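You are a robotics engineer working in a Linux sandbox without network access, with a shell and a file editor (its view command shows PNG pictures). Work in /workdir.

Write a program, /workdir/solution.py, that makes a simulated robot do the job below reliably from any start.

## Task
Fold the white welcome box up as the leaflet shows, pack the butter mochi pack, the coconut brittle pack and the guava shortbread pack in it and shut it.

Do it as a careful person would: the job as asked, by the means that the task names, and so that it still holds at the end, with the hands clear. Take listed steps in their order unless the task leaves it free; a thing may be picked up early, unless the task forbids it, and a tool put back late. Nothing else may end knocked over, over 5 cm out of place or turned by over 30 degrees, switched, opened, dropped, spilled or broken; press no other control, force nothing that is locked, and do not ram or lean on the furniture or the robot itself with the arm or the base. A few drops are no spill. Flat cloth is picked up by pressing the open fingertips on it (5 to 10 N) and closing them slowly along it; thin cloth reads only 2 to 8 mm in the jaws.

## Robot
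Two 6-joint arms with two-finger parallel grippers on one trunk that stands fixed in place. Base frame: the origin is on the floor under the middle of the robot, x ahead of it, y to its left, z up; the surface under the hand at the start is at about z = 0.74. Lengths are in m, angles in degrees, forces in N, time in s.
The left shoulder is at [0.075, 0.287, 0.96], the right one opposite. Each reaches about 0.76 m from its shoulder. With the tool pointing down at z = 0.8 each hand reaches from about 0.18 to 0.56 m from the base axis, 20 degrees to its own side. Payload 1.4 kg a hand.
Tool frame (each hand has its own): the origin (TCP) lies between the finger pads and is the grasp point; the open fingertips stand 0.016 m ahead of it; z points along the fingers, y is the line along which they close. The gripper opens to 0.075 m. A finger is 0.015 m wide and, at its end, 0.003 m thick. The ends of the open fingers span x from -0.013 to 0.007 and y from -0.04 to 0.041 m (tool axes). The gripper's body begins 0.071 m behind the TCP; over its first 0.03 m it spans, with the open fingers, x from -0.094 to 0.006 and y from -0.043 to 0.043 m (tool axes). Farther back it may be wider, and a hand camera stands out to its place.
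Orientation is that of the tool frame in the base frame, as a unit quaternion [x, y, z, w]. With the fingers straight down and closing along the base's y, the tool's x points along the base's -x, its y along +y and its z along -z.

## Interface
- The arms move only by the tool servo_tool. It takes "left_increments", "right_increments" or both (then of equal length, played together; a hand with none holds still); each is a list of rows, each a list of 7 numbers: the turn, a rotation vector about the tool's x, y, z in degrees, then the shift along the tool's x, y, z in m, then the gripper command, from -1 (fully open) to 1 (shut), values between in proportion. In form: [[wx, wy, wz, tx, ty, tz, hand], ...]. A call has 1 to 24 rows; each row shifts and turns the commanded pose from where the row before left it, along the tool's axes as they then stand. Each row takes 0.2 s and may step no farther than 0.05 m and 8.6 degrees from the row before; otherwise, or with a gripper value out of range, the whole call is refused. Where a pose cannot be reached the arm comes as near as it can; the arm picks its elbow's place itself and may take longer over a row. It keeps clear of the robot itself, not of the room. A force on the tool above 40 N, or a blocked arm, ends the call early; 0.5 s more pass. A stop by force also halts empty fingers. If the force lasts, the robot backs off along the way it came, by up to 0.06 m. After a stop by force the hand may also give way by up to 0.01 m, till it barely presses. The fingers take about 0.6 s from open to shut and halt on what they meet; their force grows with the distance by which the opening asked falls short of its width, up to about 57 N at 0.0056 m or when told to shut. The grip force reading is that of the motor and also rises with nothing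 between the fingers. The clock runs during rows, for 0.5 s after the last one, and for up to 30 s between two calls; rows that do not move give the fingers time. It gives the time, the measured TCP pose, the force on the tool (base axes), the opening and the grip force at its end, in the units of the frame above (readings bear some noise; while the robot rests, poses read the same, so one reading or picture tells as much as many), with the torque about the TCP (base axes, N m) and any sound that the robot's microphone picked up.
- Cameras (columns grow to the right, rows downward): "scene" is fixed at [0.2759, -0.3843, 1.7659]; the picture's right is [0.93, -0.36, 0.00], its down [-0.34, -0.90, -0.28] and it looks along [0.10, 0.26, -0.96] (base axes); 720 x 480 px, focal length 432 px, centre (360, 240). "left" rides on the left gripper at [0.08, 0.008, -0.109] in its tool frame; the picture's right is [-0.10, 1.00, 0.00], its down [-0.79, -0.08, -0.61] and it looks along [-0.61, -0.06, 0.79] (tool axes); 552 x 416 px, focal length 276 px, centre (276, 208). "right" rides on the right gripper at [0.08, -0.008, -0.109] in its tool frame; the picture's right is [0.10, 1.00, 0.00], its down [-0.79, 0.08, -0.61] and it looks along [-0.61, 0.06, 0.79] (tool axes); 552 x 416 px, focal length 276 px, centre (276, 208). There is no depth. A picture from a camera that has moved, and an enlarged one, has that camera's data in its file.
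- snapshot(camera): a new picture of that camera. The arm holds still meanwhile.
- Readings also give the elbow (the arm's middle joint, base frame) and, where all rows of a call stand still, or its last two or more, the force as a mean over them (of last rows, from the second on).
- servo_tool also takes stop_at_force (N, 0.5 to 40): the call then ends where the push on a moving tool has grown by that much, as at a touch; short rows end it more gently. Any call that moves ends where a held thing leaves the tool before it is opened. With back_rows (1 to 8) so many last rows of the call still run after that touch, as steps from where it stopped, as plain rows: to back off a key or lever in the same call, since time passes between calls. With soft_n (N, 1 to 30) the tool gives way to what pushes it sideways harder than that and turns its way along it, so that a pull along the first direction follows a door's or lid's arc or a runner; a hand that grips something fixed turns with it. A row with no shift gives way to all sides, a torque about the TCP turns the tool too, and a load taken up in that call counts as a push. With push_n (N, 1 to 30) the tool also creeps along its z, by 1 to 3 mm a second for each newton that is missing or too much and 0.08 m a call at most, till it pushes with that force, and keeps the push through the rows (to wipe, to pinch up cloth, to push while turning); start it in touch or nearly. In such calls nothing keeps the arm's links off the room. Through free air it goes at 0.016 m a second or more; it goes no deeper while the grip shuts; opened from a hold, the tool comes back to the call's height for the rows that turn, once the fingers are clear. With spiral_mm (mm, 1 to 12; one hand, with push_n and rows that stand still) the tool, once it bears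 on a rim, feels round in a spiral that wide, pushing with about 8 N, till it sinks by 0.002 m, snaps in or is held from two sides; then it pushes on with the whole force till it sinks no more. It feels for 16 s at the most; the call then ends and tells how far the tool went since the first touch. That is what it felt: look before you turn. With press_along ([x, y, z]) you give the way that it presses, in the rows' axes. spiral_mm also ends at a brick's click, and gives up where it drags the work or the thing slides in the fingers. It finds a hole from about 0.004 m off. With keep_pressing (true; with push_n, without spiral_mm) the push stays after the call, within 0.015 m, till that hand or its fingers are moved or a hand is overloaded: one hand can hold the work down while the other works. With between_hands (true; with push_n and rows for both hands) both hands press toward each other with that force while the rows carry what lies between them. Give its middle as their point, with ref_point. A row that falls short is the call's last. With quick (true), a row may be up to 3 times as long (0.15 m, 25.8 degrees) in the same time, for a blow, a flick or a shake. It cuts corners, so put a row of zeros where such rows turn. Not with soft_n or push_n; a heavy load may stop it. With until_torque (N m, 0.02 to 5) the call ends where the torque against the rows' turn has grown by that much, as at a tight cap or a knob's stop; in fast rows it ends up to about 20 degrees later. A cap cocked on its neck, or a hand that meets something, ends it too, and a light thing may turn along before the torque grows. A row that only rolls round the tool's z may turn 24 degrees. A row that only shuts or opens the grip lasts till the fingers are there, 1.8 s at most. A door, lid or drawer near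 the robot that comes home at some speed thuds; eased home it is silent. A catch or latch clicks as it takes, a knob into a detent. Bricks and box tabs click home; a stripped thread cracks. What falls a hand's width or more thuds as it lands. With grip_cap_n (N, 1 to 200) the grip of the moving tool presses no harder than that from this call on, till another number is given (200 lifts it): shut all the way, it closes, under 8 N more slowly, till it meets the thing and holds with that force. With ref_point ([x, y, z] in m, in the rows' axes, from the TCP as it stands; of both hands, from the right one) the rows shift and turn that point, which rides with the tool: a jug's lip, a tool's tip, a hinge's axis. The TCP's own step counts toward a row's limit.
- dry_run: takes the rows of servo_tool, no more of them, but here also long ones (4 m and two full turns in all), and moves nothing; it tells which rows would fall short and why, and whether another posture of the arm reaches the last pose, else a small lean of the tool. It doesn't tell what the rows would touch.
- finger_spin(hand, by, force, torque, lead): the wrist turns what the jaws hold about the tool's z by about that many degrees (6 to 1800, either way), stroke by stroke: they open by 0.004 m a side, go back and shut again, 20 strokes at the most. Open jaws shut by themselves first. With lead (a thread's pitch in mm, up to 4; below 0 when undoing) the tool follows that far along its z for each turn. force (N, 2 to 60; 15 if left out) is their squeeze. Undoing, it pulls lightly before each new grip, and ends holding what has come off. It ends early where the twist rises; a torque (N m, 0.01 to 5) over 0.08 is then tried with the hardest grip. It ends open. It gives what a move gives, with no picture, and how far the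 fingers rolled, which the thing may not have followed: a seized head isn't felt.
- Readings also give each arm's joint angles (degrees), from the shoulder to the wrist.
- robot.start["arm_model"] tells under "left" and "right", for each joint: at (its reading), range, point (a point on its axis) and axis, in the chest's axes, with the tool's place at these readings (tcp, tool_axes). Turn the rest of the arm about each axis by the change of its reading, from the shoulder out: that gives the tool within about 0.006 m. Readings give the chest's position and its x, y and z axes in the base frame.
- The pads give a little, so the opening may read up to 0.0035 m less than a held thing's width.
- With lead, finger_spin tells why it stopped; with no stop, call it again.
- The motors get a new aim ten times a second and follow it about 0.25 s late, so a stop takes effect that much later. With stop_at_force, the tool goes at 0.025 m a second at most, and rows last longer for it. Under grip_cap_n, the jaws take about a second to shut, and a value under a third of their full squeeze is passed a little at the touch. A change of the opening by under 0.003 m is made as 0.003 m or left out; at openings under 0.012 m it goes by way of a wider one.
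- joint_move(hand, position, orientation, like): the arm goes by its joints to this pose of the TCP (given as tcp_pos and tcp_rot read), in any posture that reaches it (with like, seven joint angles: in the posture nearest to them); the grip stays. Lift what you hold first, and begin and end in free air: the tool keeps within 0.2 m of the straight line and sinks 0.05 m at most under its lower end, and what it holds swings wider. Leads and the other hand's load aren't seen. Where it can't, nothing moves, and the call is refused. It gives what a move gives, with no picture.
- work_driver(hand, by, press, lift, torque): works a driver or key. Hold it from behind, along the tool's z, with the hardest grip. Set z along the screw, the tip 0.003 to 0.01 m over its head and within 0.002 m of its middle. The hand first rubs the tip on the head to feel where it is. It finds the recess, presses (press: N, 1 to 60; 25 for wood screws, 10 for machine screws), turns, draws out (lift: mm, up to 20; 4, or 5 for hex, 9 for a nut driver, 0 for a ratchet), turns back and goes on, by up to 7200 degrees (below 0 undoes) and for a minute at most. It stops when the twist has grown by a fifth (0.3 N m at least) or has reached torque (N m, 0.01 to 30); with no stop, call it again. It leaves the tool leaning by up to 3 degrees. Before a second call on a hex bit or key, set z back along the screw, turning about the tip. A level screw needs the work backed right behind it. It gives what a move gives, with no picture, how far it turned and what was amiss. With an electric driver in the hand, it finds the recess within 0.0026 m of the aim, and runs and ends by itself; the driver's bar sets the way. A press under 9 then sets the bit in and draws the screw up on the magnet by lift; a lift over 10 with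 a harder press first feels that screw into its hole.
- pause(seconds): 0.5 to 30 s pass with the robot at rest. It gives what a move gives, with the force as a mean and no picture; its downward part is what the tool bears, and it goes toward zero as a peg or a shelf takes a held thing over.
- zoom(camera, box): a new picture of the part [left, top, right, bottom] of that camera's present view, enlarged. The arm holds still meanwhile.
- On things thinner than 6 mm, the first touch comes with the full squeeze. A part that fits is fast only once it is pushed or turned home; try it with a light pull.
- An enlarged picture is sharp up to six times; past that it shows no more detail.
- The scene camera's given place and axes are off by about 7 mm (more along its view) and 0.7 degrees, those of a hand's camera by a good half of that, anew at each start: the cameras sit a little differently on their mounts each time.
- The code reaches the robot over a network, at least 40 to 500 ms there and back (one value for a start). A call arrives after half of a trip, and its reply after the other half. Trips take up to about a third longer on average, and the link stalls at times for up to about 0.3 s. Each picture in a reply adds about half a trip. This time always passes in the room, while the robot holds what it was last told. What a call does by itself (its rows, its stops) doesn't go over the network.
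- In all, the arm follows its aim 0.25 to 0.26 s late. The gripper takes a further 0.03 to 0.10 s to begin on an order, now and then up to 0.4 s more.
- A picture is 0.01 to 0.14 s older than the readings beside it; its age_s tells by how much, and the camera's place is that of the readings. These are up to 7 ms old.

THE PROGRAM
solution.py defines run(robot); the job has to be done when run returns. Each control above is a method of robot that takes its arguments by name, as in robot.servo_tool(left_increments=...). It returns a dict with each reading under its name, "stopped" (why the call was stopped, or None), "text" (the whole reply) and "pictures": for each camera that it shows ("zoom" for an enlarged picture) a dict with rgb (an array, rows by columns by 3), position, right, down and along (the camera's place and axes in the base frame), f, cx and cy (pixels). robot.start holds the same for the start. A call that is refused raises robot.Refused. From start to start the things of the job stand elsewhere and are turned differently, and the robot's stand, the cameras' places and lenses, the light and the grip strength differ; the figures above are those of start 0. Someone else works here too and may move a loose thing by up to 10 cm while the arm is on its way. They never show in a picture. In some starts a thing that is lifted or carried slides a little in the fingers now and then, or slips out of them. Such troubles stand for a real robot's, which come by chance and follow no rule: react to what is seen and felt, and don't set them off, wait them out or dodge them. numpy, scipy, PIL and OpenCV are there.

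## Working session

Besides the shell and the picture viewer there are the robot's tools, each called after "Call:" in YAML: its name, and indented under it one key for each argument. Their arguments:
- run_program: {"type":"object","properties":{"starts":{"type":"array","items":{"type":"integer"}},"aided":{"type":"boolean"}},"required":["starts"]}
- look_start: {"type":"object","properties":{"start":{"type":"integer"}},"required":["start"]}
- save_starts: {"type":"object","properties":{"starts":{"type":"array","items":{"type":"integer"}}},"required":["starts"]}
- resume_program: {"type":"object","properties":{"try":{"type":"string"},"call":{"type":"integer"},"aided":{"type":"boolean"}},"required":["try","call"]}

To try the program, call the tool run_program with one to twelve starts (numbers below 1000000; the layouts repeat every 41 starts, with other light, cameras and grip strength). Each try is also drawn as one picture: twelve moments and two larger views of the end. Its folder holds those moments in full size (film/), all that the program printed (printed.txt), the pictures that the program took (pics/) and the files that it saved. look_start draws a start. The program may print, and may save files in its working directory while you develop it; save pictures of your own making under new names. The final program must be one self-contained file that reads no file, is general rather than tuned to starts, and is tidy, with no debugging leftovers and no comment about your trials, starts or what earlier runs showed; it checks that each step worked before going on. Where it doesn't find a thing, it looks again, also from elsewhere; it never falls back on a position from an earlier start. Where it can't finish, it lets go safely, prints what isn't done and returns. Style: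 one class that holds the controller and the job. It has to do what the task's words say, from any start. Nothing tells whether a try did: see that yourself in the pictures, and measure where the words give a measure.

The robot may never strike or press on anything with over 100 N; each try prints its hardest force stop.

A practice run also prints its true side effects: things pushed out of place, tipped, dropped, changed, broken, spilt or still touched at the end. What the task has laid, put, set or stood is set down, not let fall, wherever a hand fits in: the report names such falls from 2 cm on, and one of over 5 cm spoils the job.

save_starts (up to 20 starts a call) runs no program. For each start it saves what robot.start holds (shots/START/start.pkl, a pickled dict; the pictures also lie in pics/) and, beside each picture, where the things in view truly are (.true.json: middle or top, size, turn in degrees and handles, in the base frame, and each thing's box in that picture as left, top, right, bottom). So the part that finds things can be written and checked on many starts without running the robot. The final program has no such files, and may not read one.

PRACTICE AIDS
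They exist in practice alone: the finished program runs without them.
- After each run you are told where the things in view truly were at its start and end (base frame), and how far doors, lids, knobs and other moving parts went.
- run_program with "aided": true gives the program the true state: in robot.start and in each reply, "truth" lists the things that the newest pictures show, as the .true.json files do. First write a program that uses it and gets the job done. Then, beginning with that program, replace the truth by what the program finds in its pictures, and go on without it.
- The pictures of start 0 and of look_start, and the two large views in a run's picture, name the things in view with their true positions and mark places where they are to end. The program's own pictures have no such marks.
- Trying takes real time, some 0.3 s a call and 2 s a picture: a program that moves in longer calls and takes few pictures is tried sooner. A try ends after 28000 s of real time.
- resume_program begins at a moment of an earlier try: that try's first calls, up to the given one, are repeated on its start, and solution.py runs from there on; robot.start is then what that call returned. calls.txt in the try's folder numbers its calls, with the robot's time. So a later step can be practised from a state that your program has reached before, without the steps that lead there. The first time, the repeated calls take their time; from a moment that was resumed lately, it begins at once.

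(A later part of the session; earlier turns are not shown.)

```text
truly, at the start (base frame, m): white welcome box middle [0.386, -0.235, 0.741], turned 177.0 degrees; butter mochi pack middle [0.307, 0.04, 0.751], turned 169.0 degrees; white welcome box inside top [0.386, -0.237, 0.743], turned 177.0 degrees; coconut brittle pack middle [0.519, 0.142, 0.749], turned -83.0 degrees; guava shortbread pack middle [0.451, 0.037, 0.75], turned -103.0 degrees; white welcome box right side middle [0.275, -0.23, 0.741], turned to 0.0 degrees (shut 90.0, open 0.0); white welcome box right front ear middle [0.281, -0.113, 0.741], turned to -0.0 degrees (shut 90.0, open 0.0); white welcome box front wall middle [0.391, -0.119, 0.741], turned to -0.0 degrees (shut 90.0, open 0.0); white welcome box wall top middle [0.392, -0.092, 0.741], turned to -0.0 degrees (shut 90.0, open 0.0); white welcome box inner wall middle [0.394, -0.065, 0.741], turned to 0.0 degrees (shut 90.0, open 0.0); white welcome box right back ear middle [0.27, -0.345, 0.741], turned to 0.0 degrees (shut 90.0, open 0.0); white welcome box back wall middle [0.38, -0.351, 0.741], turned to -0.0 degrees (shut 90.0, open 0.0); white welcome box left side middle [0.496, -0.24, 0.741], turned to 0.0 degrees (shut 90.0, open 0.0); white welcome box left front ear middle [0.502, -0.123, 0.741], turned to -0.0 degrees (shut 90.0, open 0.0); white welcome box left back ear middle [0.491, -0.355, 0.741], turned to 0.0 degrees (shut 90.0, open 0.0); white welcome box right lid wing middle [0.274, -0.46, 0.741], turned to 0.0 degrees (shut 90.0, open 0.0)
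truly, at the end (base frame, m): white welcome box middle [0.429, -0.116, 0.741], turned 170.0 degrees; butter mochi pack middle [0.436, -0.072, 0.754], turned 79.0 degrees; white welcome box inside top [0.429, -0.117, 0.743], turned 170.0 degrees; coconut brittle pack middle [0.43, -0.116, 0.752], turned -101.0 degrees; guava shortbread pack middle [0.421, -0.166, 0.753], turned -100.0 degrees; white welcome box right back ear middle [0.356, -0.193, 0.765], turned to 89.6 degrees (shut 90.0, open 0.0); white welcome box back wall middle [0.414, -0.207, 0.766], turned to 87.5 degrees (shut 90.0, open 0.0); white welcome box left back ear middle [0.473, -0.213, 0.765], turned to 89.4 degrees (shut 90.0, open 0.0); white welcome box right lid wing middle [0.349, -0.107, 0.769], turned to 95.1 degrees (shut 90.0, open 0.0); white welcome box lid middle [0.428, -0.123, 0.787], turned to 93.8 degrees (shut 90.0, open 0.0); white welcome box right side middle [0.344, -0.101, 0.766], turned to 91.6 degrees (shut 90.0, open 0.0); red syrup bottle middle [0.51, -0.665, 0.803], turned -94.0 degrees; white welcome box left lid wing middle [0.506, -0.133, 0.769], turned to 100.1 degrees (shut 90.0, open 0.0); white welcome box left side middle [0.514, -0.13, 0.766], turned to 90.2 degrees (shut 90.0, open 0.0); blue syrup bottle middle [0.51, -0.747, 0.803], turned -87.0 degrees
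truly, parts that move: white welcome box right side turns from 90 (shut) to 0 (open) degrees: 0 at the start, 0 to 158.6 on the way, 91.6 at the end; white welcome box right front ear turns from 90 (shut) to 0 (open) degrees: -0 at the start, -71.4 to 155.1 on the way, 89.6 at the end; white welcome box front wall turns from 90 (shut) to 0 (open) degrees: -0 at the start, -0 to 90.9 on the way, 89.4 at the end; white welcome box wall top turns from 90 (shut) to 0 (open) degrees: -0 at the start, -0 to 97.5 on the way, 93.1 at the end; white welcome box inner wall turns from 90 (shut) to 0 (open) degrees: 0 at the start, 0 to 109.9 on the way, 86 at the end; white welcome box right back ear turns from 90 (shut) to 0 (open) degrees: 0 at the start, -71.3 to 158.5 on the way, 89.6 at the end; white welcome box back wall turns from 90 (shut) to 0 (open) degrees: -0 at the start, -0.5 to 90.6 on the way, 87.5 at the end; white welcome box left side turns from 90 (shut) to 0 (open) degrees: 0 at the start, 0 to 161.2 on the way, 90.2 at the end
get_bearings@48 fold_sides@324 square_sides@420 fold_ears@520 reach_under@547 roll_front@622 pack@738 fold_flap@812 fold_wings@1282 shut@1375
 [1375] t2592 [0.429, -0.116] 170.0  bw=88 fw=89 iw=86 lbe=89 lfe=90 llw=100 ls=90 l=94 lf=86 rbe=90 rfe=90 rlw=95 rs=92 wt=93

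start 29: the program ran to its end; ended at 1820 s after 1143 calls; force stops 0; side effects: none; picture: runs/110_start29/film.png
truly, at the start (base frame, m): white welcome box middle [0.513, -0.14, 0.741], turned 171.0 degrees; butter mochi pack middle [0.45, 0.211, 0.751], turned 85.0 degrees; white welcome box inside top [0.513, -0.142, 0.743], turned 171.0 degrees; coconut brittle pack middle [0.642, 0.139, 0.749], turned 159.0 degrees; guava shortbread pack middle [0.456, 0.131, 0.75], turned -97.0 degrees; white welcome box right side middle [0.404, -0.123, 0.741], turned to 0.0 degrees (shut 90.0, open 0.0); white welcome box right front ear middle [0.422, -0.007, 0.741], turned to -0.0 degrees (shut 90.0, open 0.0); white welcome box right back ear middle [0.386, -0.237, 0.741], turned to 0.0 degrees (shut 90.0, open 0.0); white welcome box inner wall middle [0.54, 0.028, 0.741], turned to 0.0 degrees (shut 90.0, open 0.0); white welcome box wall top middle [0.535, 0.002, 0.741], turned to -0.0 degrees (shut 90.0, open 0.0); white welcome box front wall middle [0.531, -0.026, 0.741], turned to -0.0 degrees (shut 90.0, open 0.0); white welcome box back wall middle [0.495, -0.254, 0.741], turned to -0.0 degrees (shut 90.0, open 0.0); white welcome box right lid wing middle [0.378, -0.351, 0.741], turned to 0.0 degrees (shut 90.0, open 0.0); white welcome box lid middle [0.478, -0.363, 0.741], turned to 0.0 degrees (shut 90.0, open 0.0)
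truly, at the end (base frame, m): white welcome box middle [0.442, -0.076, 0.741], turned -179.0 degrees; butter mochi pack middle [0.441, -0.033, 0.754], turned 91.0 degrees; white welcome box inside top [0.442, -0.078, 0.743], turned -179.0 degrees; coconut brittle pack middle [0.44, -0.075, 0.752], turned 91.0 degrees; guava shortbread pack middle [0.441, -0.124, 0.753], turned -88.0 degrees; white welcome box right back ear middle [0.385, -0.166, 0.766], turned to 89.4 degrees (shut 90.0, open 0.0); white welcome box back wall middle [0.444, -0.169, 0.766], turned to 87.5 degrees (shut 90.0, open 0.0); white welcome box right lid wing middle [0.362, -0.083, 0.768], turned to 94.9 degrees (shut 90.0, open 0.0); white welcome box right side middle [0.355, -0.079, 0.766], turned to 89.8 degrees (shut 90.0, open 0.0); white welcome box left back ear middle [0.503, -0.163, 0.765], turned to 89.4 degrees (shut 90.0, open 0.0); white welcome box lid middle [0.442, -0.083, 0.787], turned to 94.1 degrees (shut 90.0, open 0.0); red syrup bottle middle [0.61, -0.565, 0.803], turned -94.0 degrees
truly, parts that move: white welcome box right side turns from 90 (shut) to 0 (open) degrees: 0 at the start, 0 to 160.6 on the way, 89.8 at the end; white welcome box right front ear turns from 90 (shut) to 0 (open) degrees: -0 at the start, -77.6 to 154 on the way, 89.6 at the end; white welcome box right back ear turns from 90 (shut) to 0 (open) degrees: 0 at the start, -77.6 to 159.9 on the way, 89.4 at the end; white welcome box inner wall turns from 90 (shut) to 0 (open) degrees: 0 at the start, 0 to 109.6 on the way, 86.7 at the end; white welcome box wall top turns from 90 (shut) to 0 (open) degrees: -0 at the start, -0 to 97.6 on the way, 92.5 at the end; white welcome box front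 wall turns from 90 (shut) to 0 (open) degrees: -0 at the start, -0 to 90.6 on the way, 89.4 at the end; white welcome box back wall turns from 90 (shut) to 0 (open) degrees: -0 at the start, -0.5 to 90.6 on the way, 87.5 at the end; white welcome box right lid wing turns from 90 (shut) to 0 (open) degrees: 0 at the start, 0 to 165.5 on the way, 94.9 at the end
get_bearings@41 fold_sides@292 square_sides@396 fold_ears@502 reach_under@529 roll_front@602 pack@744 fold_flap@816 fold_wings@1051 shut@1143
 [1143] t1820 [0.442, -0.076] -179.0  bw=88 fw=89 iw=87 lbe=89 lfe=90 llw=94 ls=90 l=94 lf=86 rbe=89 rfe=90 rlw=95 rs=90 wt=92

start 30: the program ran to its end; ended at 1908 s after 1213 calls; force stops 0; side effects: none; picture: runs/110_start30/film.png
truly, at the start (base frame, m): white welcome box middle [0.392, -0.216, 0.741], turned 176.0 degrees; butter mochi pack middle [0.296, 0.1, 0.751], turned -27.0 degrees; white welcome box inside top [0.392, -0.218, 0.743], turned 176.0 degrees; coconut brittle pack middle [0.477, 0.134, 0.749], turned -107.0 degrees; guava shortbread pack middle [0.425, 0.042, 0.75], turned -72.0 degrees; white welcome box right side middle [0.281, -0.208, 0.741], turned to 0.0 degrees (shut 90.0, open 0.0); white welcome box right front ear middle [0.29, -0.091, 0.741], turned to -0.0 degrees (shut 90.0, open 0.0); white welcome box front wall middle [0.401, -0.101, 0.741], turned to -0.0 degrees (shut 90.0, open 0.0); white welcome box right back ear middle [0.273, -0.323, 0.741], turned to 0.0 degrees (shut 90.0, open 0.0); white welcome box wall top middle [0.403, -0.074, 0.741], turned to -0.0 degrees (shut 90.0, open 0.0); white welcome box inner wall middle [0.405, -0.047, 0.741], turned to 0.0 degrees (shut 90.0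, open 0.0); white welcome box back wall middle [0.383, -0.332, 0.741], turned to -0.0 degrees (shut 90.0, open 0.0); white welcome box left side middle [0.502, -0.225, 0.741], turned to 0.0 degrees (shut 90.0, open 0.0); white welcome box left front ear middle [0.511, -0.108, 0.741], turned to -0.0 degrees (shut 90.0, open 0.0); white welcome box right lid wing middle [0.274, -0.438, 0.741], turned to 0.0 degrees (shut 90.0, open 0.0); white welcome box left back ear middle [0.493, -0.34, 0.741], turned to 0.0 degrees (shut 90.0, open 0.0)
truly, at the end (base frame, m): white welcome box middle [0.433, -0.097, 0.741], turned 177.0 degrees; butter mochi pack middle [0.437, -0.054, 0.754], turned -92.0 degrees; white welcome box inside top [0.433, -0.099, 0.743], turned 177.0 degrees; coconut brittle pack middle [0.436, -0.098, 0.752], turned -92.0 degrees; guava shortbread pack middle [0.433, -0.149, 0.753], turned -91.0 degrees; white welcome box right back ear middle [0.369, -0.183, 0.766], turned to 89.4 degrees (shut 90.0, open 0.0); white welcome box back wall middle [0.429, -0.19, 0.766], turned to 87.4 degrees (shut 90.0, open 0.0); white welcome box right lid wing middle [0.351, -0.098, 0.769], turned to 89.8 degrees (shut 90.0, open 0.0); red syrup bottle middle [0.51, -0.665, 0.803], turned -94.0 degrees; white welcome box left back ear middle [0.488, -0.188, 0.765], turned to 89.4 degrees (shut 90.0, open 0.0); white welcome box right side middle [0.346, -0.093, 0.766], turned to 89.5 degrees (shut 90.0, open 0.0); white welcome box lid middle [0.433, -0.104, 0.787], turned to 93.9 degrees (shut 90.0, open 0.0)
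truly, parts that move: white welcome box right side turns from 90 (shut) to 0 (open) degrees: 0 at the start, 0 to 160.7 on the way, 89.5 at the end; white welcome box right front ear turns from 90 (shut) to 0 (open) degrees: -0 at the start, -78.1 to 153.6 on the way, 89.6 at the end; white welcome box front wall turns from 90 (shut) to 0 (open) degrees: -0 at the start, -0 to 91.1 on the way, 89.4 at the end; white welcome box right back ear turns from 90 (shut) to 0 (open) degrees: 0 at the start, -78.1 to 159.4 on the way, 89.4 at the end; white welcome box wall top turns from 90 (shut) to 0 (open) degrees: -0 at the start, -0 to 98.3 on the way, 92.7 at the end; white welcome box inner wall turns from 90 (shut) to 0 (open) degrees: 0 at the start, 0 to 109.5 on the way, 86.4 at the end; white welcome box back wall turns from 90 (shut) to 0 (open) degrees: -0 at the start, -0.6 to 90.6 on the way, 87.4 at the end; white welcome box left side turns from 90 (shut) to 0 (open) degrees: 0 at the start, 0 to 161.8 on the way, 90.3 at the end
get_bearings@45 fold_sides@386 square_sides@523 fold_ears@631 reach_under@658 roll_front@731 pack@843 fold_flap@914 fold_wings@1121 shut@1213
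 [1213] t1908 [0.433, -0.097] 177.0  bw=87 fw=89 iw=86 lbe=89 lfe=90 llw=88 ls=90 l=94 lf=86 rbe=89 rfe=90 rlw=90 rs=90 wt=93

start 48: the program ran to its end; ended at 2059 s after 1164 calls; force stops 0; side effects: none; picture: runs/110_start48/film.png
truly, at the start (base frame, m): white welcome box middle [0.433, -0.182, 0.741], turned -157.0 degrees; butter mochi pack middle [0.389, 0.157, 0.751], turned 85.0 degrees; white welcome box inside top [0.433, -0.183, 0.743], turned -157.0 degrees; coconut brittle pack middle [0.534, 0.199, 0.749], turned -95.0 degrees; guava shortbread pack middle [0.563, 0.099, 0.75], turned 105.0 degrees; white welcome box right front ear middle [0.285, -0.116, 0.741], turned to -0.0 degrees (shut 90.0, open 0.0); white welcome box front wall middle [0.388, -0.075, 0.741], turned to -0.0 degrees (shut 90.0, open 0.0); white welcome box wall top middle [0.377, -0.05, 0.741], turned to -0.0 degrees (shut 90.0, open 0.0); white welcome box inner wall middle [0.367, -0.025, 0.741], turned to 0.0 degrees (shut 90.0, open 0.0); white welcome box right side middle [0.331, -0.225, 0.741], turned to 0.0 degrees (shut 90.0, open 0.0); white welcome box left front ear middle [0.489, -0.03, 0.741], turned to -0.0 degrees (shut 90.0, open 0.0); white welcome box left side middle [0.535, -0.139, 0.741], turned to 0.0 degrees (shut 90.0, open 0.0); white welcome box right back ear middle [0.376, -0.331, 0.741], turned to 0.0 degrees (shut 90.0, open 0.0); white welcome box back wall middle [0.478, -0.288, 0.741], turned to -0.0 degrees (shut 90.0, open 0.0); white welcome box left back ear middle [0.579, -0.245, 0.741], turned to 0.0 degrees (shut 90.0, open 0.0); white welcome box right lid wing middle [0.429, -0.432, 0.741], turned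 to 0.0 degrees (shut 90.0, open 0.0)
truly, at the end (base frame, m): white welcome box middle [0.449, -0.065, 0.741], turned -175.0 degrees; butter mochi pack middle [0.443, -0.022, 0.754], turned 94.0 degrees; white welcome box inside top [0.449, -0.067, 0.743], turned -175.0 degrees; coconut brittle pack middle [0.447, -0.07, 0.752], turned -86.0 degrees; guava shortbread pack middle [0.45, -0.117, 0.753], turned 94.0 degrees; white welcome box right back ear middle [0.397, -0.158, 0.766], turned to 89.4 degrees (shut 90.0, open 0.0); white welcome box back wall middle [0.456, -0.158, 0.766], turned to 87.4 degrees (shut 90.0, open 0.0); red syrup bottle middle [0.56, -0.615, 0.803], turned -94.0 degrees; white welcome box right lid wing middle [0.369, -0.076, 0.77], turned to 95.1 degrees (shut 90.0, open 0.0); white welcome box right side middle [0.362, -0.072, 0.766], turned to 89.8 degrees (shut 90.0, open 0.0); white welcome box left back ear middle [0.515, -0.149, 0.765], turned to 89.4 degrees (shut 90.0, open 0.0); white welcome box lid middle [0.449, -0.072, 0.789], turned to 93.2 degrees (shut 90.0, open 0.0); blue syrup bottle middle [0.56, -0.697, 0.803], turned -87.0 degrees
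truly, parts that move: white welcome box right front ear turns from 90 (shut) to 0 (open) degrees: -0 at the start, -78.5 to 157.2 on the way, 89.6 at the end; white welcome box front wall turns from 90 (shut) to 0 (open) degrees: -0 at the start, -0 to 90.9 on the way, 89.4 at the end; white welcome box wall top turns from 90 (shut) to 0 (open) degrees: -0 at the start, -0.1 to 98.3 on the way, 92.6 at the end; white welcome box inner wall turns from 90 (shut) to 0 (open) degrees: 0 at the start, -0.1 to 110.1 on the way, 86.5 at the end; white welcome box right side turns from 90 (shut) to 0 (open) degrees: 0 at the start, 0 to 160.8 on the way, 89.8 at the end; white welcome box left front ear turns from 90 (shut) to 0 (open) degrees: -0 at the start, -78.9 to 163.3 on the way, 89.6 at the end; white welcome box left side turns from 90 (shut) to 0 (open) degrees: 0 at the start, 0 to 161.6 on the way, 90.5 at the end; white welcome box right back ear turns from 90 (shut) to 0 (open) degrees: 0 at the start, -78.5 to 154.8 on the way, 89.4 at the end
get_bearings@42 fold_sides@281 square_sides@389 fold_ears@499 reach_under@526 roll_front@602 pack@767 fold_flap@840 fold_wings@1071 shut@1164
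 [1164] t2058 [0.449, -0.065] -175.0  bw=87 fw=89 iw=86 lbe=89 lfe=90 llw=97 ls=90 l=93 lf=86 rbe=89 rfe=90 rlw=95 rs=90 wt=93
```

```bash
cd /workdir/dev && python build.py && wc -l final.py && cat build.py && ls /workdir
```

```text
1649 lines; long: []
1648 final.py
import re,ast
eyes,arms,box=(open('/workdir/dev/%s.py'%n).read() for n in ('eyes','arms','box'))
a_top,a_cls=arms.split('class Arms:\n'); b_top,b_cls=box.split('class Box(Arms):\n')
a_top=a_top.replace('from eyes import *\n\n',''); b_top=b_top.replace('from arms import *\n\n\n','')
a_cls=a_cls[:a_cls.index('    def note(self')]
head,rest=eyes.split('\n\n\n# -------------------------------------------------------------------- geometry',1)
src=(head+'\n\n'+a_top.rstrip()+'\n\n\n# -------------------------------------------------------------------- geometry'+rest.rstrip()
     +'\n\n\n# -------------------------------------------------------------------- the gripper\n\n'+b_top
     +'class BoxPacker:\n    """The controller for both arms, and the job. Places in the box\'s frame and openings are in mm, all else in m."""\n\n'
     +a_cls+'    # ---------------------------------------------------------------- folding\n\n'+b_cls.rstrip()
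     +'\n\n\ndef run(robot):\n    BoxPacker(robot).work()\n')
src='\n'.join(l for l in src.split('\n') if not re.match(r'\s*(self\.(note|trace|state)\(|print\(\)|self\.fitted)',l) and not l.endswith('# dev'))
ast.parse(src); open('/workdir/dev/final.py','w').write(src); print(len(src.split('\n')),'lines; long:',[i+1 for i,l in enumerate(src.split('\n')) if len(l)>125])
ckpt
dev
pics
runs
shots
solution.py
start0
```

```bash
cd /workdir/dev && sed -n 1,420p final.py
```

```text
"""Fold the welcome box, pack the three packs in it and shut it."""
import itertools

import cv2
import numpy as np
from scipy.optimize import least_squares
from scipy.spatial.transform import Rotation

HANDS = ("left", "right")
UP = np.array([0.0, 0.0, 1.0])
MM = 0.001
TABLE = 0.74
CARD = 3.0                       # thickness of the card, mm
TIP = 0.016                      # the fingertips stand this far ahead of the TCP
JOINTS = [0, 1, 3, 4, 5, 6]      # the readings that belong to real joints
STIFFNESS = np.array([350.0, 400.0, 300.0, 20.0, 22.0, 20.0])   # N m per radian

# Creases of the blank in its own frame (mm; y from the front wall to the lid):
# parent panel, a point on the crease, direction to the free edge, depth of the panel.
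CREASES = {
    "right side": ("base", (86.5, 0), (1, 0), 47.5),
    "left side": ("base", (-86.5, 0), (-1, 0), 47.5),
    "right front ear": ("right side", (110, -88.3), (0, -1), 60),
    "left front ear": ("left side", (-110, -88.3), (0, -1), 60),
    "right back ear": ("right side", (110, 88.3), (0, 1), 55),
    "left back ear": ("left side", (-110, 88.3), (0, 1), 55),
    "front wall": ("base", (0, -91.5), (0, -1), 48.2),
    "wall top": ("front wall", (0, -139.7), (0, -1), 6.7),
    "inner wall": ("wall top", (0, -146.4), (0, -1), 46),
    "back wall": ("base", (0, 91.5), (0, 1), 48.1),
    "lid": ("back wall", (0, 139.6), (0, 1), 172.7),
    "right lid wing": ("lid", (82.2, 225), (1, 0), 39.4),
    "left lid wing": ("lid", (-82.2, 225), (-1, 0), 39.4),
    "lid flap": ("lid", (0, 312.3), (0, 1), 39.4),
}
PANELS = ["base", *CREASES]

# Corners of the panels and of the slots on the blank's right half; the left half mirrors them.
CORNERS = {
    "base": [(86.5, -91.5), (86.5, 91.5)],
    "side": [(86.5, -88.3), (134, -88.3), (134, 88.3), (86.5, 88.3)],
    "front ear": [(89.5, -88.3), (89.5, -148.2), (122, -148.2), (131.8, -128.5), (131.8, -88.3)],
    "back ear": [(89.5, 88.3), (131.8, 88.3), (131.8, 123.5), (122, 143.2), (89.5, 143.2)],
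    "front wall": [(86.5, -139.7), (86.5, -91.5)],
    "wall top": [(83.7, -146.4), (83.7, -139.7)],
    "inner wall": [(30.5, -192.5), (30.5, -195.5), (64.5, -195.5), (64.5, -192.5), (80.7, -192.5), (83.7, -146.4)],
    "back wall": [(86.5, 91.5), (86.5, 139.6)],
    "lid": [(82.2, 139.6), (82.2, 312.3)],
    "lid wing": [(82.2, 145.5), (90.5, 148), (99.5, 155.2), (109.5, 167.7), (121.6, 190), (121.6, 290), (82.2, 305)],
    "lid flap": [(77, 312.3), (65.7, 351.8)],
    "slot": [(28.8, -87.7), (28.8, -82.7), (65.8, -82.7), (65.8, -87.7)],
}

# The packs: size (mm), tint (logarithm of red and of blue over green) and the share of that tint which still counts.
PACKS = {
    "butter mochi pack": ((44, 115, 22), (0.15, -0.66), 0.5),
    "coconut brittle pack": ((40, 115, 18), (-0.45, 0.05), 0.3),
    "guava shortbread pack": ((42, 115, 20), (0.43, 0.15), 0.5),
}

# What may be amiss in an arm, as mean and spread: the joints' zeros (degrees), their sag (degrees per N m),
# and the shift (mm) and turn (degrees) of its camera on the mount.
FLAW_MEAN = np.r_[np.zeros(6), 0, 0.05, 0.12, 0.2, 0.6, 0, np.zeros(6)]
FLAW_SPREAD = np.r_[[1.5] * 6, 0.01, 0.03, 0.06, 0.2, 0.3, 0.01, [3] * 3, [0.35] * 3]
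STRETCHED = 26                   # with the elbow straighter than this, the force readings go wild
LEVEL = (0, 0)
TILTS = [LEVEL, (3, 0), (1.5, 2.6), (-1.5, 2.6), (-3, 0), (-1.5, -2.6), (1.5, -2.6)]   # of a camera not yet calibrated
FLAT = np.r_[10, 10, 4, [0.01] * len(CREASES)]


# -------------------------------------------------------------------- geometry

def unit(v):
    return np.asarray(v, float) / np.linalg.norm(v)


def spin(vector):
    """The rotation for a rotation vector in degrees."""
    return cv2.Rodrigues(np.radians(np.asarray(vector, float)))[0]


def spin_of(rot):
    return np.degrees(Rotation.from_matrix(rot).as_rotvec())


def turn(axis, degrees):
    return spin(unit(axis) * degrees)


def frame(z, x):
    """The orientation with this z axis and its x axis as near to x as can be."""
    z = unit(z)
    x = unit(x - z * (z @ x))
    return np.stack([x, np.cross(z, x), z], 1)


def sin(degrees):
    return np.sin(np.radians(degrees))


def cos(degrees):
    return np.cos(np.radians(degrees))


def wrap(degrees):
    return (degrees + 180) % 360 - 180


def outline(name):
    side, _, rest = name.partition(" ")
    if side in HANDS:
        corners = np.array(CORNERS[rest], float)
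        return corners if side == "right" else corners[::-1] * [-1, 1]
    half = np.array(CORNERS[name], float)
    return np.vstack([half, half[::-1] * [-1, 1]])


def chain(name):
    """The creases between the base and this panel."""
    return [] if name == "base" else chain(CREASES[name][0]) + [name]


def carried(creases):
    """Which of the panels turn with these creases."""
    return np.array([any(crease in chain(name) for crease in creases) for name in PANELS])


def layout(shape):
    """Rotation and shift (mm, base frame) of each panel for a shape: x, y, yaw and the angles of the creases."""
    poses = {"base": (turn(UP, shape[2]), np.r_[shape[:2], TABLE / MM])}
    for (name, (parent, point, outward, _)), angle in zip(CREASES.items(), shape[3:]):
        rot, shift = poses[parent]
        fold, hinge = turn((outward[1], -outward[0], 0), angle), np.array([*point, CARD / 2])
        poses[name] = rot @ fold, shift + rot @ (hinge - fold @ hinge)
    return np.array([pose[0] for pose in poses.values()]), np.array([pose[1] for pose in poses.values()])


def rim_points(gap=5.0):
    """Points along the rims of the panels: their panel, place, way out of the card and crease (-1: a cut edge)."""
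    rows = []
    for name, corners in [(name, outline(name)) for name in PANELS] + [("base", outline(h + " slot")) for h in HANDS]:
        hinges = [(k, *crease[1:3]) for k, (child, crease) in enumerate(CREASES.items()) if name in (child, crease[0])]
        for a, b in zip(corners, np.roll(corners, -1, 0)):
            count, out = int(np.linalg.norm(b - a) / gap), unit([b[1] - a[1], a[0] - b[0]])
            for i in range(count):
                point = a + (b - a) * (i + 0.5) / count
                on = [k for k, pin, way in hinges if abs((point - pin) @ way) < 0.5 and abs(out @ way) > 0.99]
                rows.append((PANELS.index(name), *point + 0.35 * out, *out, max(on + [-1])))
    rows = np.array(rows, float)
    return rows[:, 0].astype(int), rows[:, 1:3], rows[:, 3:5], rows[:, 5].astype(int)


def hull_lines(name):
    hull = cv2.convexHull(outline(name).astype(np.float32))[:, 0].astype(float)
    out = np.array([unit((b[1] - a[1], a[0] - b[0])) for a, b in zip(hull, np.roll(hull, -1, 0))])
    return out, np.sum(out * hull, 1)


RIM_PANEL, RIM_PLACE, RIM_OUT, RIM_CREASE = rim_points()
HULLS = [hull_lines(name) for name in PANELS]
CARRIED = np.array([carried([crease]) for crease in CREASES]).T


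# -------------------------------------------------------------------- pictures (lengths in mm)

def make_view(picture, gripper):
    """A picture's brightness and blueness, the parts of it that the dark robot hides, and its camera."""
    rgb = cv2.GaussianBlur(np.array(picture["rgb"], np.float32), (0, 0), 0.8) + 6
    light, blue = np.log(rgb.mean(2)), np.log(2 * rgb[..., 2] / (rgb[..., 0] + rgb[..., 1]))
    dark = (light < np.percentile(light, 85) - 0.9).astype(np.uint8)
    blind = cv2.dilate(cv2.morphologyEx(dark, cv2.MORPH_OPEN, np.ones((7, 7))), np.ones((3, 3)))
    if gripper:
        blind[300:] = 1
    axes = np.array([picture[key] for key in ("right", "down", "along")]).T
    return dict(rgb=rgb, light=light, blue=blue, blind=blind, f=float(picture["f"]),
                middle=np.array([picture["cx"], picture["cy"]]) - 0.5,
                eye=np.array(picture["position"]) / MM, rot=Rotation.from_matrix(axes).as_matrix())


def displaced(view, error):
    """The view with its camera shifted and turned about its pivot."""
    rot = spin(error[3:])
    return {**view, "eye": view["pivot"] + error[:3] + rot @ (view["eye"] - view["pivot"]),
            "rot": rot @ view["rot"], "pivot": view["pivot"] + error[:3]}


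def pixels(view, points):
    local = (points - view["eye"]) @ view["rot"]
    return view["middle"] + view["f"] * local[..., :2] / np.maximum(local[..., 2:], 1)


def sample(image, at, outside=None):
    at = at.astype(np.float32)
    if outside is None:
        return cv2.remap(image, at[..., 0], at[..., 1], cv2.INTER_LINEAR, borderMode=cv2.BORDER_REPLICATE)
    return cv2.remap(image, at[..., 0], at[..., 1], cv2.INTER_NEAREST, borderValue=outside)


def crossings(rots, shifts, eye, points):
    """For each panel and point: how far beyond the point the line of sight meets the panel (nan: nowhere)."""
    beyond = np.full((len(rots), len(points)), np.nan)
    length = np.linalg.norm(points - eye, axis=1)
    for k, (rot, shift, (out, limit)) in enumerate(zip(rots, shifts, HULLS)):
        start, ray = (eye - shift) @ rot, (points - eye) @ rot
        share = (CARD * (start[2] > CARD / 2) - start[2]) / (ray[:, 2] + 1e-9)
        inside = np.all((start[:2] + share[:, None] * ray[:, :2]) @ out.T < limit, 1) & (share > 0)
        beyond[k, inside] = ((share - 1) * length)[inside]
    return beyond


def rims(view, shape, panels=None, anywhere=False):
    """The rim points of these panels that no other panel hides, with their places and normals in the picture."""
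    rots, shifts = layout(shape)
    inner = np.einsum("ki,ki->k", view["eye"] - shifts, rots[:, :, 2]) > CARD / 2
    wanted = (RIM_CREASE < 0) | (shape[3:][RIM_CREASE] > 35) & ~inner[RIM_PANEL]
    index = np.flatnonzero(wanted & (True if panels is None else panels[RIM_PANEL]))
    own = RIM_PANEL[index]
    points = np.einsum("nij,nj->ni", rots[own], np.c_[RIM_PLACE[index], CARD * inner[own]]) + shifts[own]
    out = np.einsum("nij,nj->ni", rots[own][:, :, :2], RIM_OUT[index])
    at = pixels(view, points)
    tangent = pixels(view, points + np.cross(rots[own][:, :, 2], out)) - at
    scale = np.linalg.norm(tangent, axis=1) + 1e-9
    normal = tangent[:, ::-1] * [1, -1] / scale[:, None]
    facing = np.sum(normal * (pixels(view, points + out) - at), 1)
    rim = dict(panel=own, points=points, at=at, normal=normal * np.sign(facing)[:, None], weight=np.minimum(scale, 1))
    keep = ((points - view["eye"]) @ view["rot"][:, 2] > 30) & (np.abs(facing) > 0.05 * scale)
    if not anywhere:
        keep &= np.all((at > 4) & (at < np.array(view["blind"].shape[::-1]) - 5), 1)
        keep[keep] = view["blind"][tuple((at - 4 * rim["normal"])[keep].round().astype(int).T[::-1])] == 0
    rim = {key: value[keep] for key, value in rim.items()}
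    others = np.arange(len(PANELS))[:, None] != rim["panel"]
    beside = rim["points"] + 2 * rim["normal"] @ view["rot"][:, :2].T
    rim["backed"] = np.any(others & (crossings(rots, shifts, view["eye"], beside) > -4), 0)
    keep = ~np.any(others & (crossings(rots, shifts, view["eye"], rim["points"]) < -1), 0)
    return {key: value[keep] for key, value in rim.items()}


def rim_likeness(light, blue, backed):
    """How plainly these steps in brightness and blueness show the white card's rim; 1 is just plain."""
    return np.maximum(blue, 0) / 0.03 + np.where(backed, np.abs(light), np.maximum(light, -0.3 * light)) / 0.1


def squash(likeness):
    return likeness ** 2 / (1 + likeness ** 2)


def matches(view, rim, reach):
    """For each rim point: how many pixels outward the picture shows a rim, and how well that fits (0 to 1)."""
    offsets, normal = np.arange(-reach, reach + 0.1, 0.5), rim["normal"][:, None]
    if not len(normal):
        return np.zeros(0), np.zeros(0)
    grid = rim["at"][:, None] + normal * offsets[:, None]
    steps = [sum(sign * sample(view[channel], grid + side * normal[..., ::-1] * [1, -1] - 1.2 * sign * normal)
                 for side in (-2, 0, 2) for sign in (1, -1)) / 3 for channel in ("light", "blue")]
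    likeness = rim_likeness(*steps, rim["backed"][:, None])
    peak = (likeness >= np.roll(likeness, 1, 1)) & (likeness > np.roll(likeness, -1, 1)) & (abs(offsets) < reach)
    peak &= sample(view["blind"], grid - 4 * normal, 1) == 0
    merit = squash(likeness) * peak * np.exp(-0.5 * (offsets / (0.6 * reach)) ** 2)
    return offsets[merit.argmax(1)], merit.max(1)


def agreement(view, shape, panels=None):
    """How many rim points of these panels the picture bears out, and how many are in view."""
    rim = rims(view, shape, panels)
    return matches(view, rim, 4)[1] @ rim["weight"], rim["weight"].sum()


def breadth(view, shape, name):
    """How broad a panel shows in the picture, in pixels. Seen edge-on, one line passes for all its rims."""
    rot, shift = (part[PANELS.index(name)] for part in layout(shape))
    return min(cv2.minAreaRect(pixels(view, np.insert(outline(name), 2, 0, 1) @ rot.T + shift).astype(np.float32))[1])


def slopes(view, shape, rim):
    """Pixels across each rim point per unit of the shape, and per unit of the camera's error."""
    rots, shifts = layout(shape)
    points = rim["points"]
    local = (points - view["eye"]) @ view["rot"]
    pull = np.c_[rim["normal"], -np.sum(rim["normal"] * local[:, :2], 1) / local[:, 2]]
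    pull = view["f"] * pull / local[:, 2:] @ view["rot"].T
    axes = np.einsum("kij,kj->ki", rots[1:], [(c[2][1], -c[2][0], 0) for c in CREASES.values()])
    pins = np.einsum("kij,kj->ki", rots[1:], [(*c[1], CARD / 2) for c in CREASES.values()]) + shifts[1:]
    folds = np.einsum("nki,ni->nk", np.cross(axes, points[:, None] - pins), pull) * CARRIED[rim["panel"]]
    yaw = np.sum(np.cross(UP, points - shifts[0]) * pull, 1)
    return np.c_[pull[:, :2], np.radians(np.c_[yaw, folds]), -pull, np.radians(np.cross(pull, points - view["pivot"]))]


def refine(view, shape, spread, reaches=(8, 6, 4, 3, 3), panels=None):
    """Moves the box and the camera, each within its spread, till the rims lie on those in the picture.

    Gives the shape, the view with its camera put right, and the information matrix of both."""
    prior, stiffness = np.r_[shape, np.zeros(6)], np.r_[spread, view["spread"]] ** -2.0
    x = prior.copy()
    for reach in reaches:
        seen = displaced(view, x[-6:])
        rim = rims(seen, x[:-6], panels)
        rows, (gaps, merit) = slopes(seen, x[:-6], rim), matches(seen, rim, reach)
        step, width = np.zeros(len(x)), reach / 2
        for _ in range(6):
            trust = 0.3 * merit ** 2 * rim["weight"] / (1 + ((gaps - rows @ step) / width) ** 2) ** 2
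            information = np.diag(stiffness) + rows.T @ (rows * trust[:, None])
            step = np.linalg.solve(information, stiffness * (prior - x) + rows.T @ (trust * gaps))
            width = max(1.2, 0.7 * width)
        x += step
    return x[:-6], displaced(view, x[-6:]), information


def rim_maps(view, slack):
    """For 16 directions: how much each pixel, give or take the slack, looks like a rim that faces that way."""
    light, blue = (np.stack(np.gradient(view[channel])[::-1], -1) * -2.4 for channel in ("light", "blue"))
    maps, blind = [], cv2.dilate(view["blind"], np.ones((7, 7)))
    for angle in np.arange(16) * 22.5:
        normal, tangent = np.float32([cos(angle), sin(angle)]), np.float32([-sin(angle), cos(angle)])
        likeness = (rim_likeness(light @ normal, blue @ normal, False)
                    - 1.5 * rim_likeness(light @ tangent, np.abs(blue @ tangent), True))
        score = squash(np.maximum(cv2.blur(likeness, (3, 3)), 0)) * (blind == 0)
        score = cv2.blur(cv2.dilate(score, np.ones((2 * slack + 1,) * 2)), (slack | 1,) * 2)
        score -= np.where(blind, score, cv2.blur(score, (41, 41)))
        maps.append(np.pad(score[1:-1, 1:-1], 1))
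    return np.array(maps)


def search(view, shape, reach, swing, gap, panels=None, count=3):
    """The best few shapes among those with the box shifted and turned this far, tried on a grid."""
    xs, ys = (np.arange(-r, r + 0.1, gap) for r in np.broadcast_to(reach, 2))
    grid = np.stack(np.meshgrid(xs, ys, [0.0], indexing="ij"), -1).reshape(-1, 3)
    yaws = shape[2] + np.linspace(-swing, swing, 2 * int(np.ceil(swing / (0.4 * gap))) + 1)
    scores = np.zeros((len(yaws), len(grid)))
    maps = rim_maps(view, int(np.ceil(0.5 * gap * view["f"] / np.linalg.norm(view["eye"] - [*shape[:2], TABLE / MM]))))
    for score, yaw in zip(scores, yaws):
        rim = {key: value[::3] for key, value in rims(view, np.r_[shape[:2], yaw, shape[3:]], panels, True).items()}
        way = np.round(np.degrees(np.arctan2(*rim["normal"].T[::-1])) / 22.5).astype(int) % 16
        at = np.clip(pixels(view, rim["points"] + grid[:, None]), 0, np.array(maps.shape[:0:-1]) - 1).round().astype(int)
        score += maps[way, at[..., 1], at[..., 0]] @ rim["weight"]
    shapes = []
    for _ in range(count):
        i, k = np.unravel_index(scores.argmax(), scores.shape)
        shapes.append(np.r_[shape[:2] + grid[k, :2], yaws[i], shape[3:]])
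        scores[max(i - 2, 0):i + 3, np.linalg.norm(grid - grid[k], axis=1) < 2.5 * gap] = -np.inf
    return shapes


def fingertip(light, near):
    """The pixel of the tip of the dark finger that points up the picture near this place."""
    x, y = np.round(near).astype(int)
    patch = cv2.resize(np.exp(light[y - 24:y + 26, x - 24:x + 25]), None, fx=4, fy=4, interpolation=cv2.INTER_CUBIC)
    level = (np.percentile(patch[-16:], 10) + np.median(patch[:80])) / 2
    label = cv2.connectedComponents((patch < level).astype(np.uint8))[1]
    rows, columns = np.nonzero(label == np.bincount(label[-1], label[-1] > 0).argmax())
    return np.array([x - 24 + (columns[rows < rows.min() + 14].mean() - 1.5) / 4, y - 24 + (rows.min() - 2) / 4])


def pack_corners(name, place):
    """The corners (mm) of a pack that lies at this place: x, y and the direction of its length."""
    width, length, height = PACKS[name][0]
    corners = [(x * length / 2, y * width / 2, z) for z in (0, height) for x, y in ((1, 1), (-1, 1), (-1, -1), (1, -1))]
    return corners @ turn(UP, place[2]).T + [*place[:2], TABLE / MM + CARD / 3]


def outside(corners, points):
    """How far the points lie outside the convex hull of these corners, in the plane."""
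    hull = corners[cv2.convexHull(corners.astype(np.float32), returnPoints=False)[:, 0]]
    out = (np.roll(hull, -1, 0) - hull)[:, ::-1] * [1, -1]
    out /= np.linalg.norm(out, axis=1)[:, None] + 1e-9
    return np.max(points @ out.T - np.sum(out * hull, 1), 1)


def find_pack(view, name):
    """The place of a pack on the desk or in the box, and how well its outline fits the picture (0 to 1)."""
    (_, _, height), tint, least = PACKS[name]
    chroma = np.log(view["rgb"][..., ::2] / view["rgb"][..., 1:2])
    chroma -= np.median(chroma[view["light"] > np.percentile(view["light"], 70)], 0)
    along, across = np.moveaxis(chroma @ np.array([tint, (-tint[1], tint[0])]).T / np.dot(tint, tint), -1, 0)
    mask = ((along > least) & (np.abs(across) < 0.1 + 0.3 * along)).astype(np.uint8)
    mask = cv2.morphologyEx(cv2.medianBlur(mask, 3), cv2.MORPH_CLOSE, np.ones((5, 5)))
    best = None, 0.0
    for contour in cv2.findContours(mask, cv2.RETR_EXTERNAL, cv2.CHAIN_APPROX_NONE)[0]:
        if len(contour) < 40:
            continue
        seen = cv2.fillConvexPoly(np.zeros_like(mask), cv2.convexHull(contour), 1)
        edge = cv2.findContours(seen, cv2.RETR_EXTERNAL, cv2.CHAIN_APPROX_NONE)[0][0][:, 0].astype(float)
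        rays = np.c_[(edge - view["middle"]) / view["f"], np.ones(len(edge))] @ view["rot"].T
        ground = view["eye"] + rays * (TABLE / MM + 0.7 * height - view["eye"][2]) / np.minimum(rays[:, 2:], -0.05)
        middle, sides, yaw = cv2.minAreaRect(ground[:, :2].astype(np.float32))
        aslant = np.linalg.norm(middle - view["eye"][:2]) > 1.5 * (view["eye"][2] - TABLE / MM)
        if aslant or not (180 < middle[0] < 730 and -420 < middle[1] < 400 and 25 < min(sides) and 50 < max(sides) < 190):
            continue

        def gaps(place):
            """The coloured patch lies within the pack's outline, and fills it but for what is hidden or printed."""
            beyond = outside(pixels(view, pack_corners(name, place)), edge) + 0.4
            return np.r_[np.where(beyond > 0, 2, 0.7) * beyond, (place[:2] - middle) / 30]

        place = least_squares(gaps, [*middle, yaw + 90 * (sides[1] > sides[0])], loss="cauchy", f_scale=2).x
        hull = cv2.convexHull(pixels(view, pack_corners(name, place)).astype(np.float32))
        fitted = cv2.fillConvexPoly(np.zeros_like(mask), hull.round().astype(np.int32), 1)
        share = np.sum(seen & fitted) / (max(cv2.contourArea(hull), fitted.sum()) + np.sum(seen > fitted))
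        if share > best[1]:
            best = place, share
    return best


# -------------------------------------------------------------------- the gripper

def finger_points():
    """Points on the two shut fingers, in the tool's axes, from the middle of their tips."""
    back = np.arange(0, 0.07, 0.002)
    return np.array([(x, side * (0.003 + 0.21 * b), -b) for b in back
                     for x in (0.007, -0.008 - 0.7 * b) for side in (-1, 1)])


def gripper_points(opening):
    """Points on the gripper and its camera (mm), in the tool's axes, from the middle of the fingertips."""
    fingers = [(x, side * (opening / 2 + 3 + 0.21 * b), -b) for b in range(0, 90, 3)
               for x in np.linspace(7, -10 - 0.9 * b, 5) for side in (-1, 1)]
    return np.array(fingers + [(x, y, -112) for x in range(40, 101, 5) for y in (-22, 22)])


def pack_pose(place, grip, up=0.0):
    """The tool's pose for a pack at this place; the grip is its pitch, its lean and its shift along the pack."""
```

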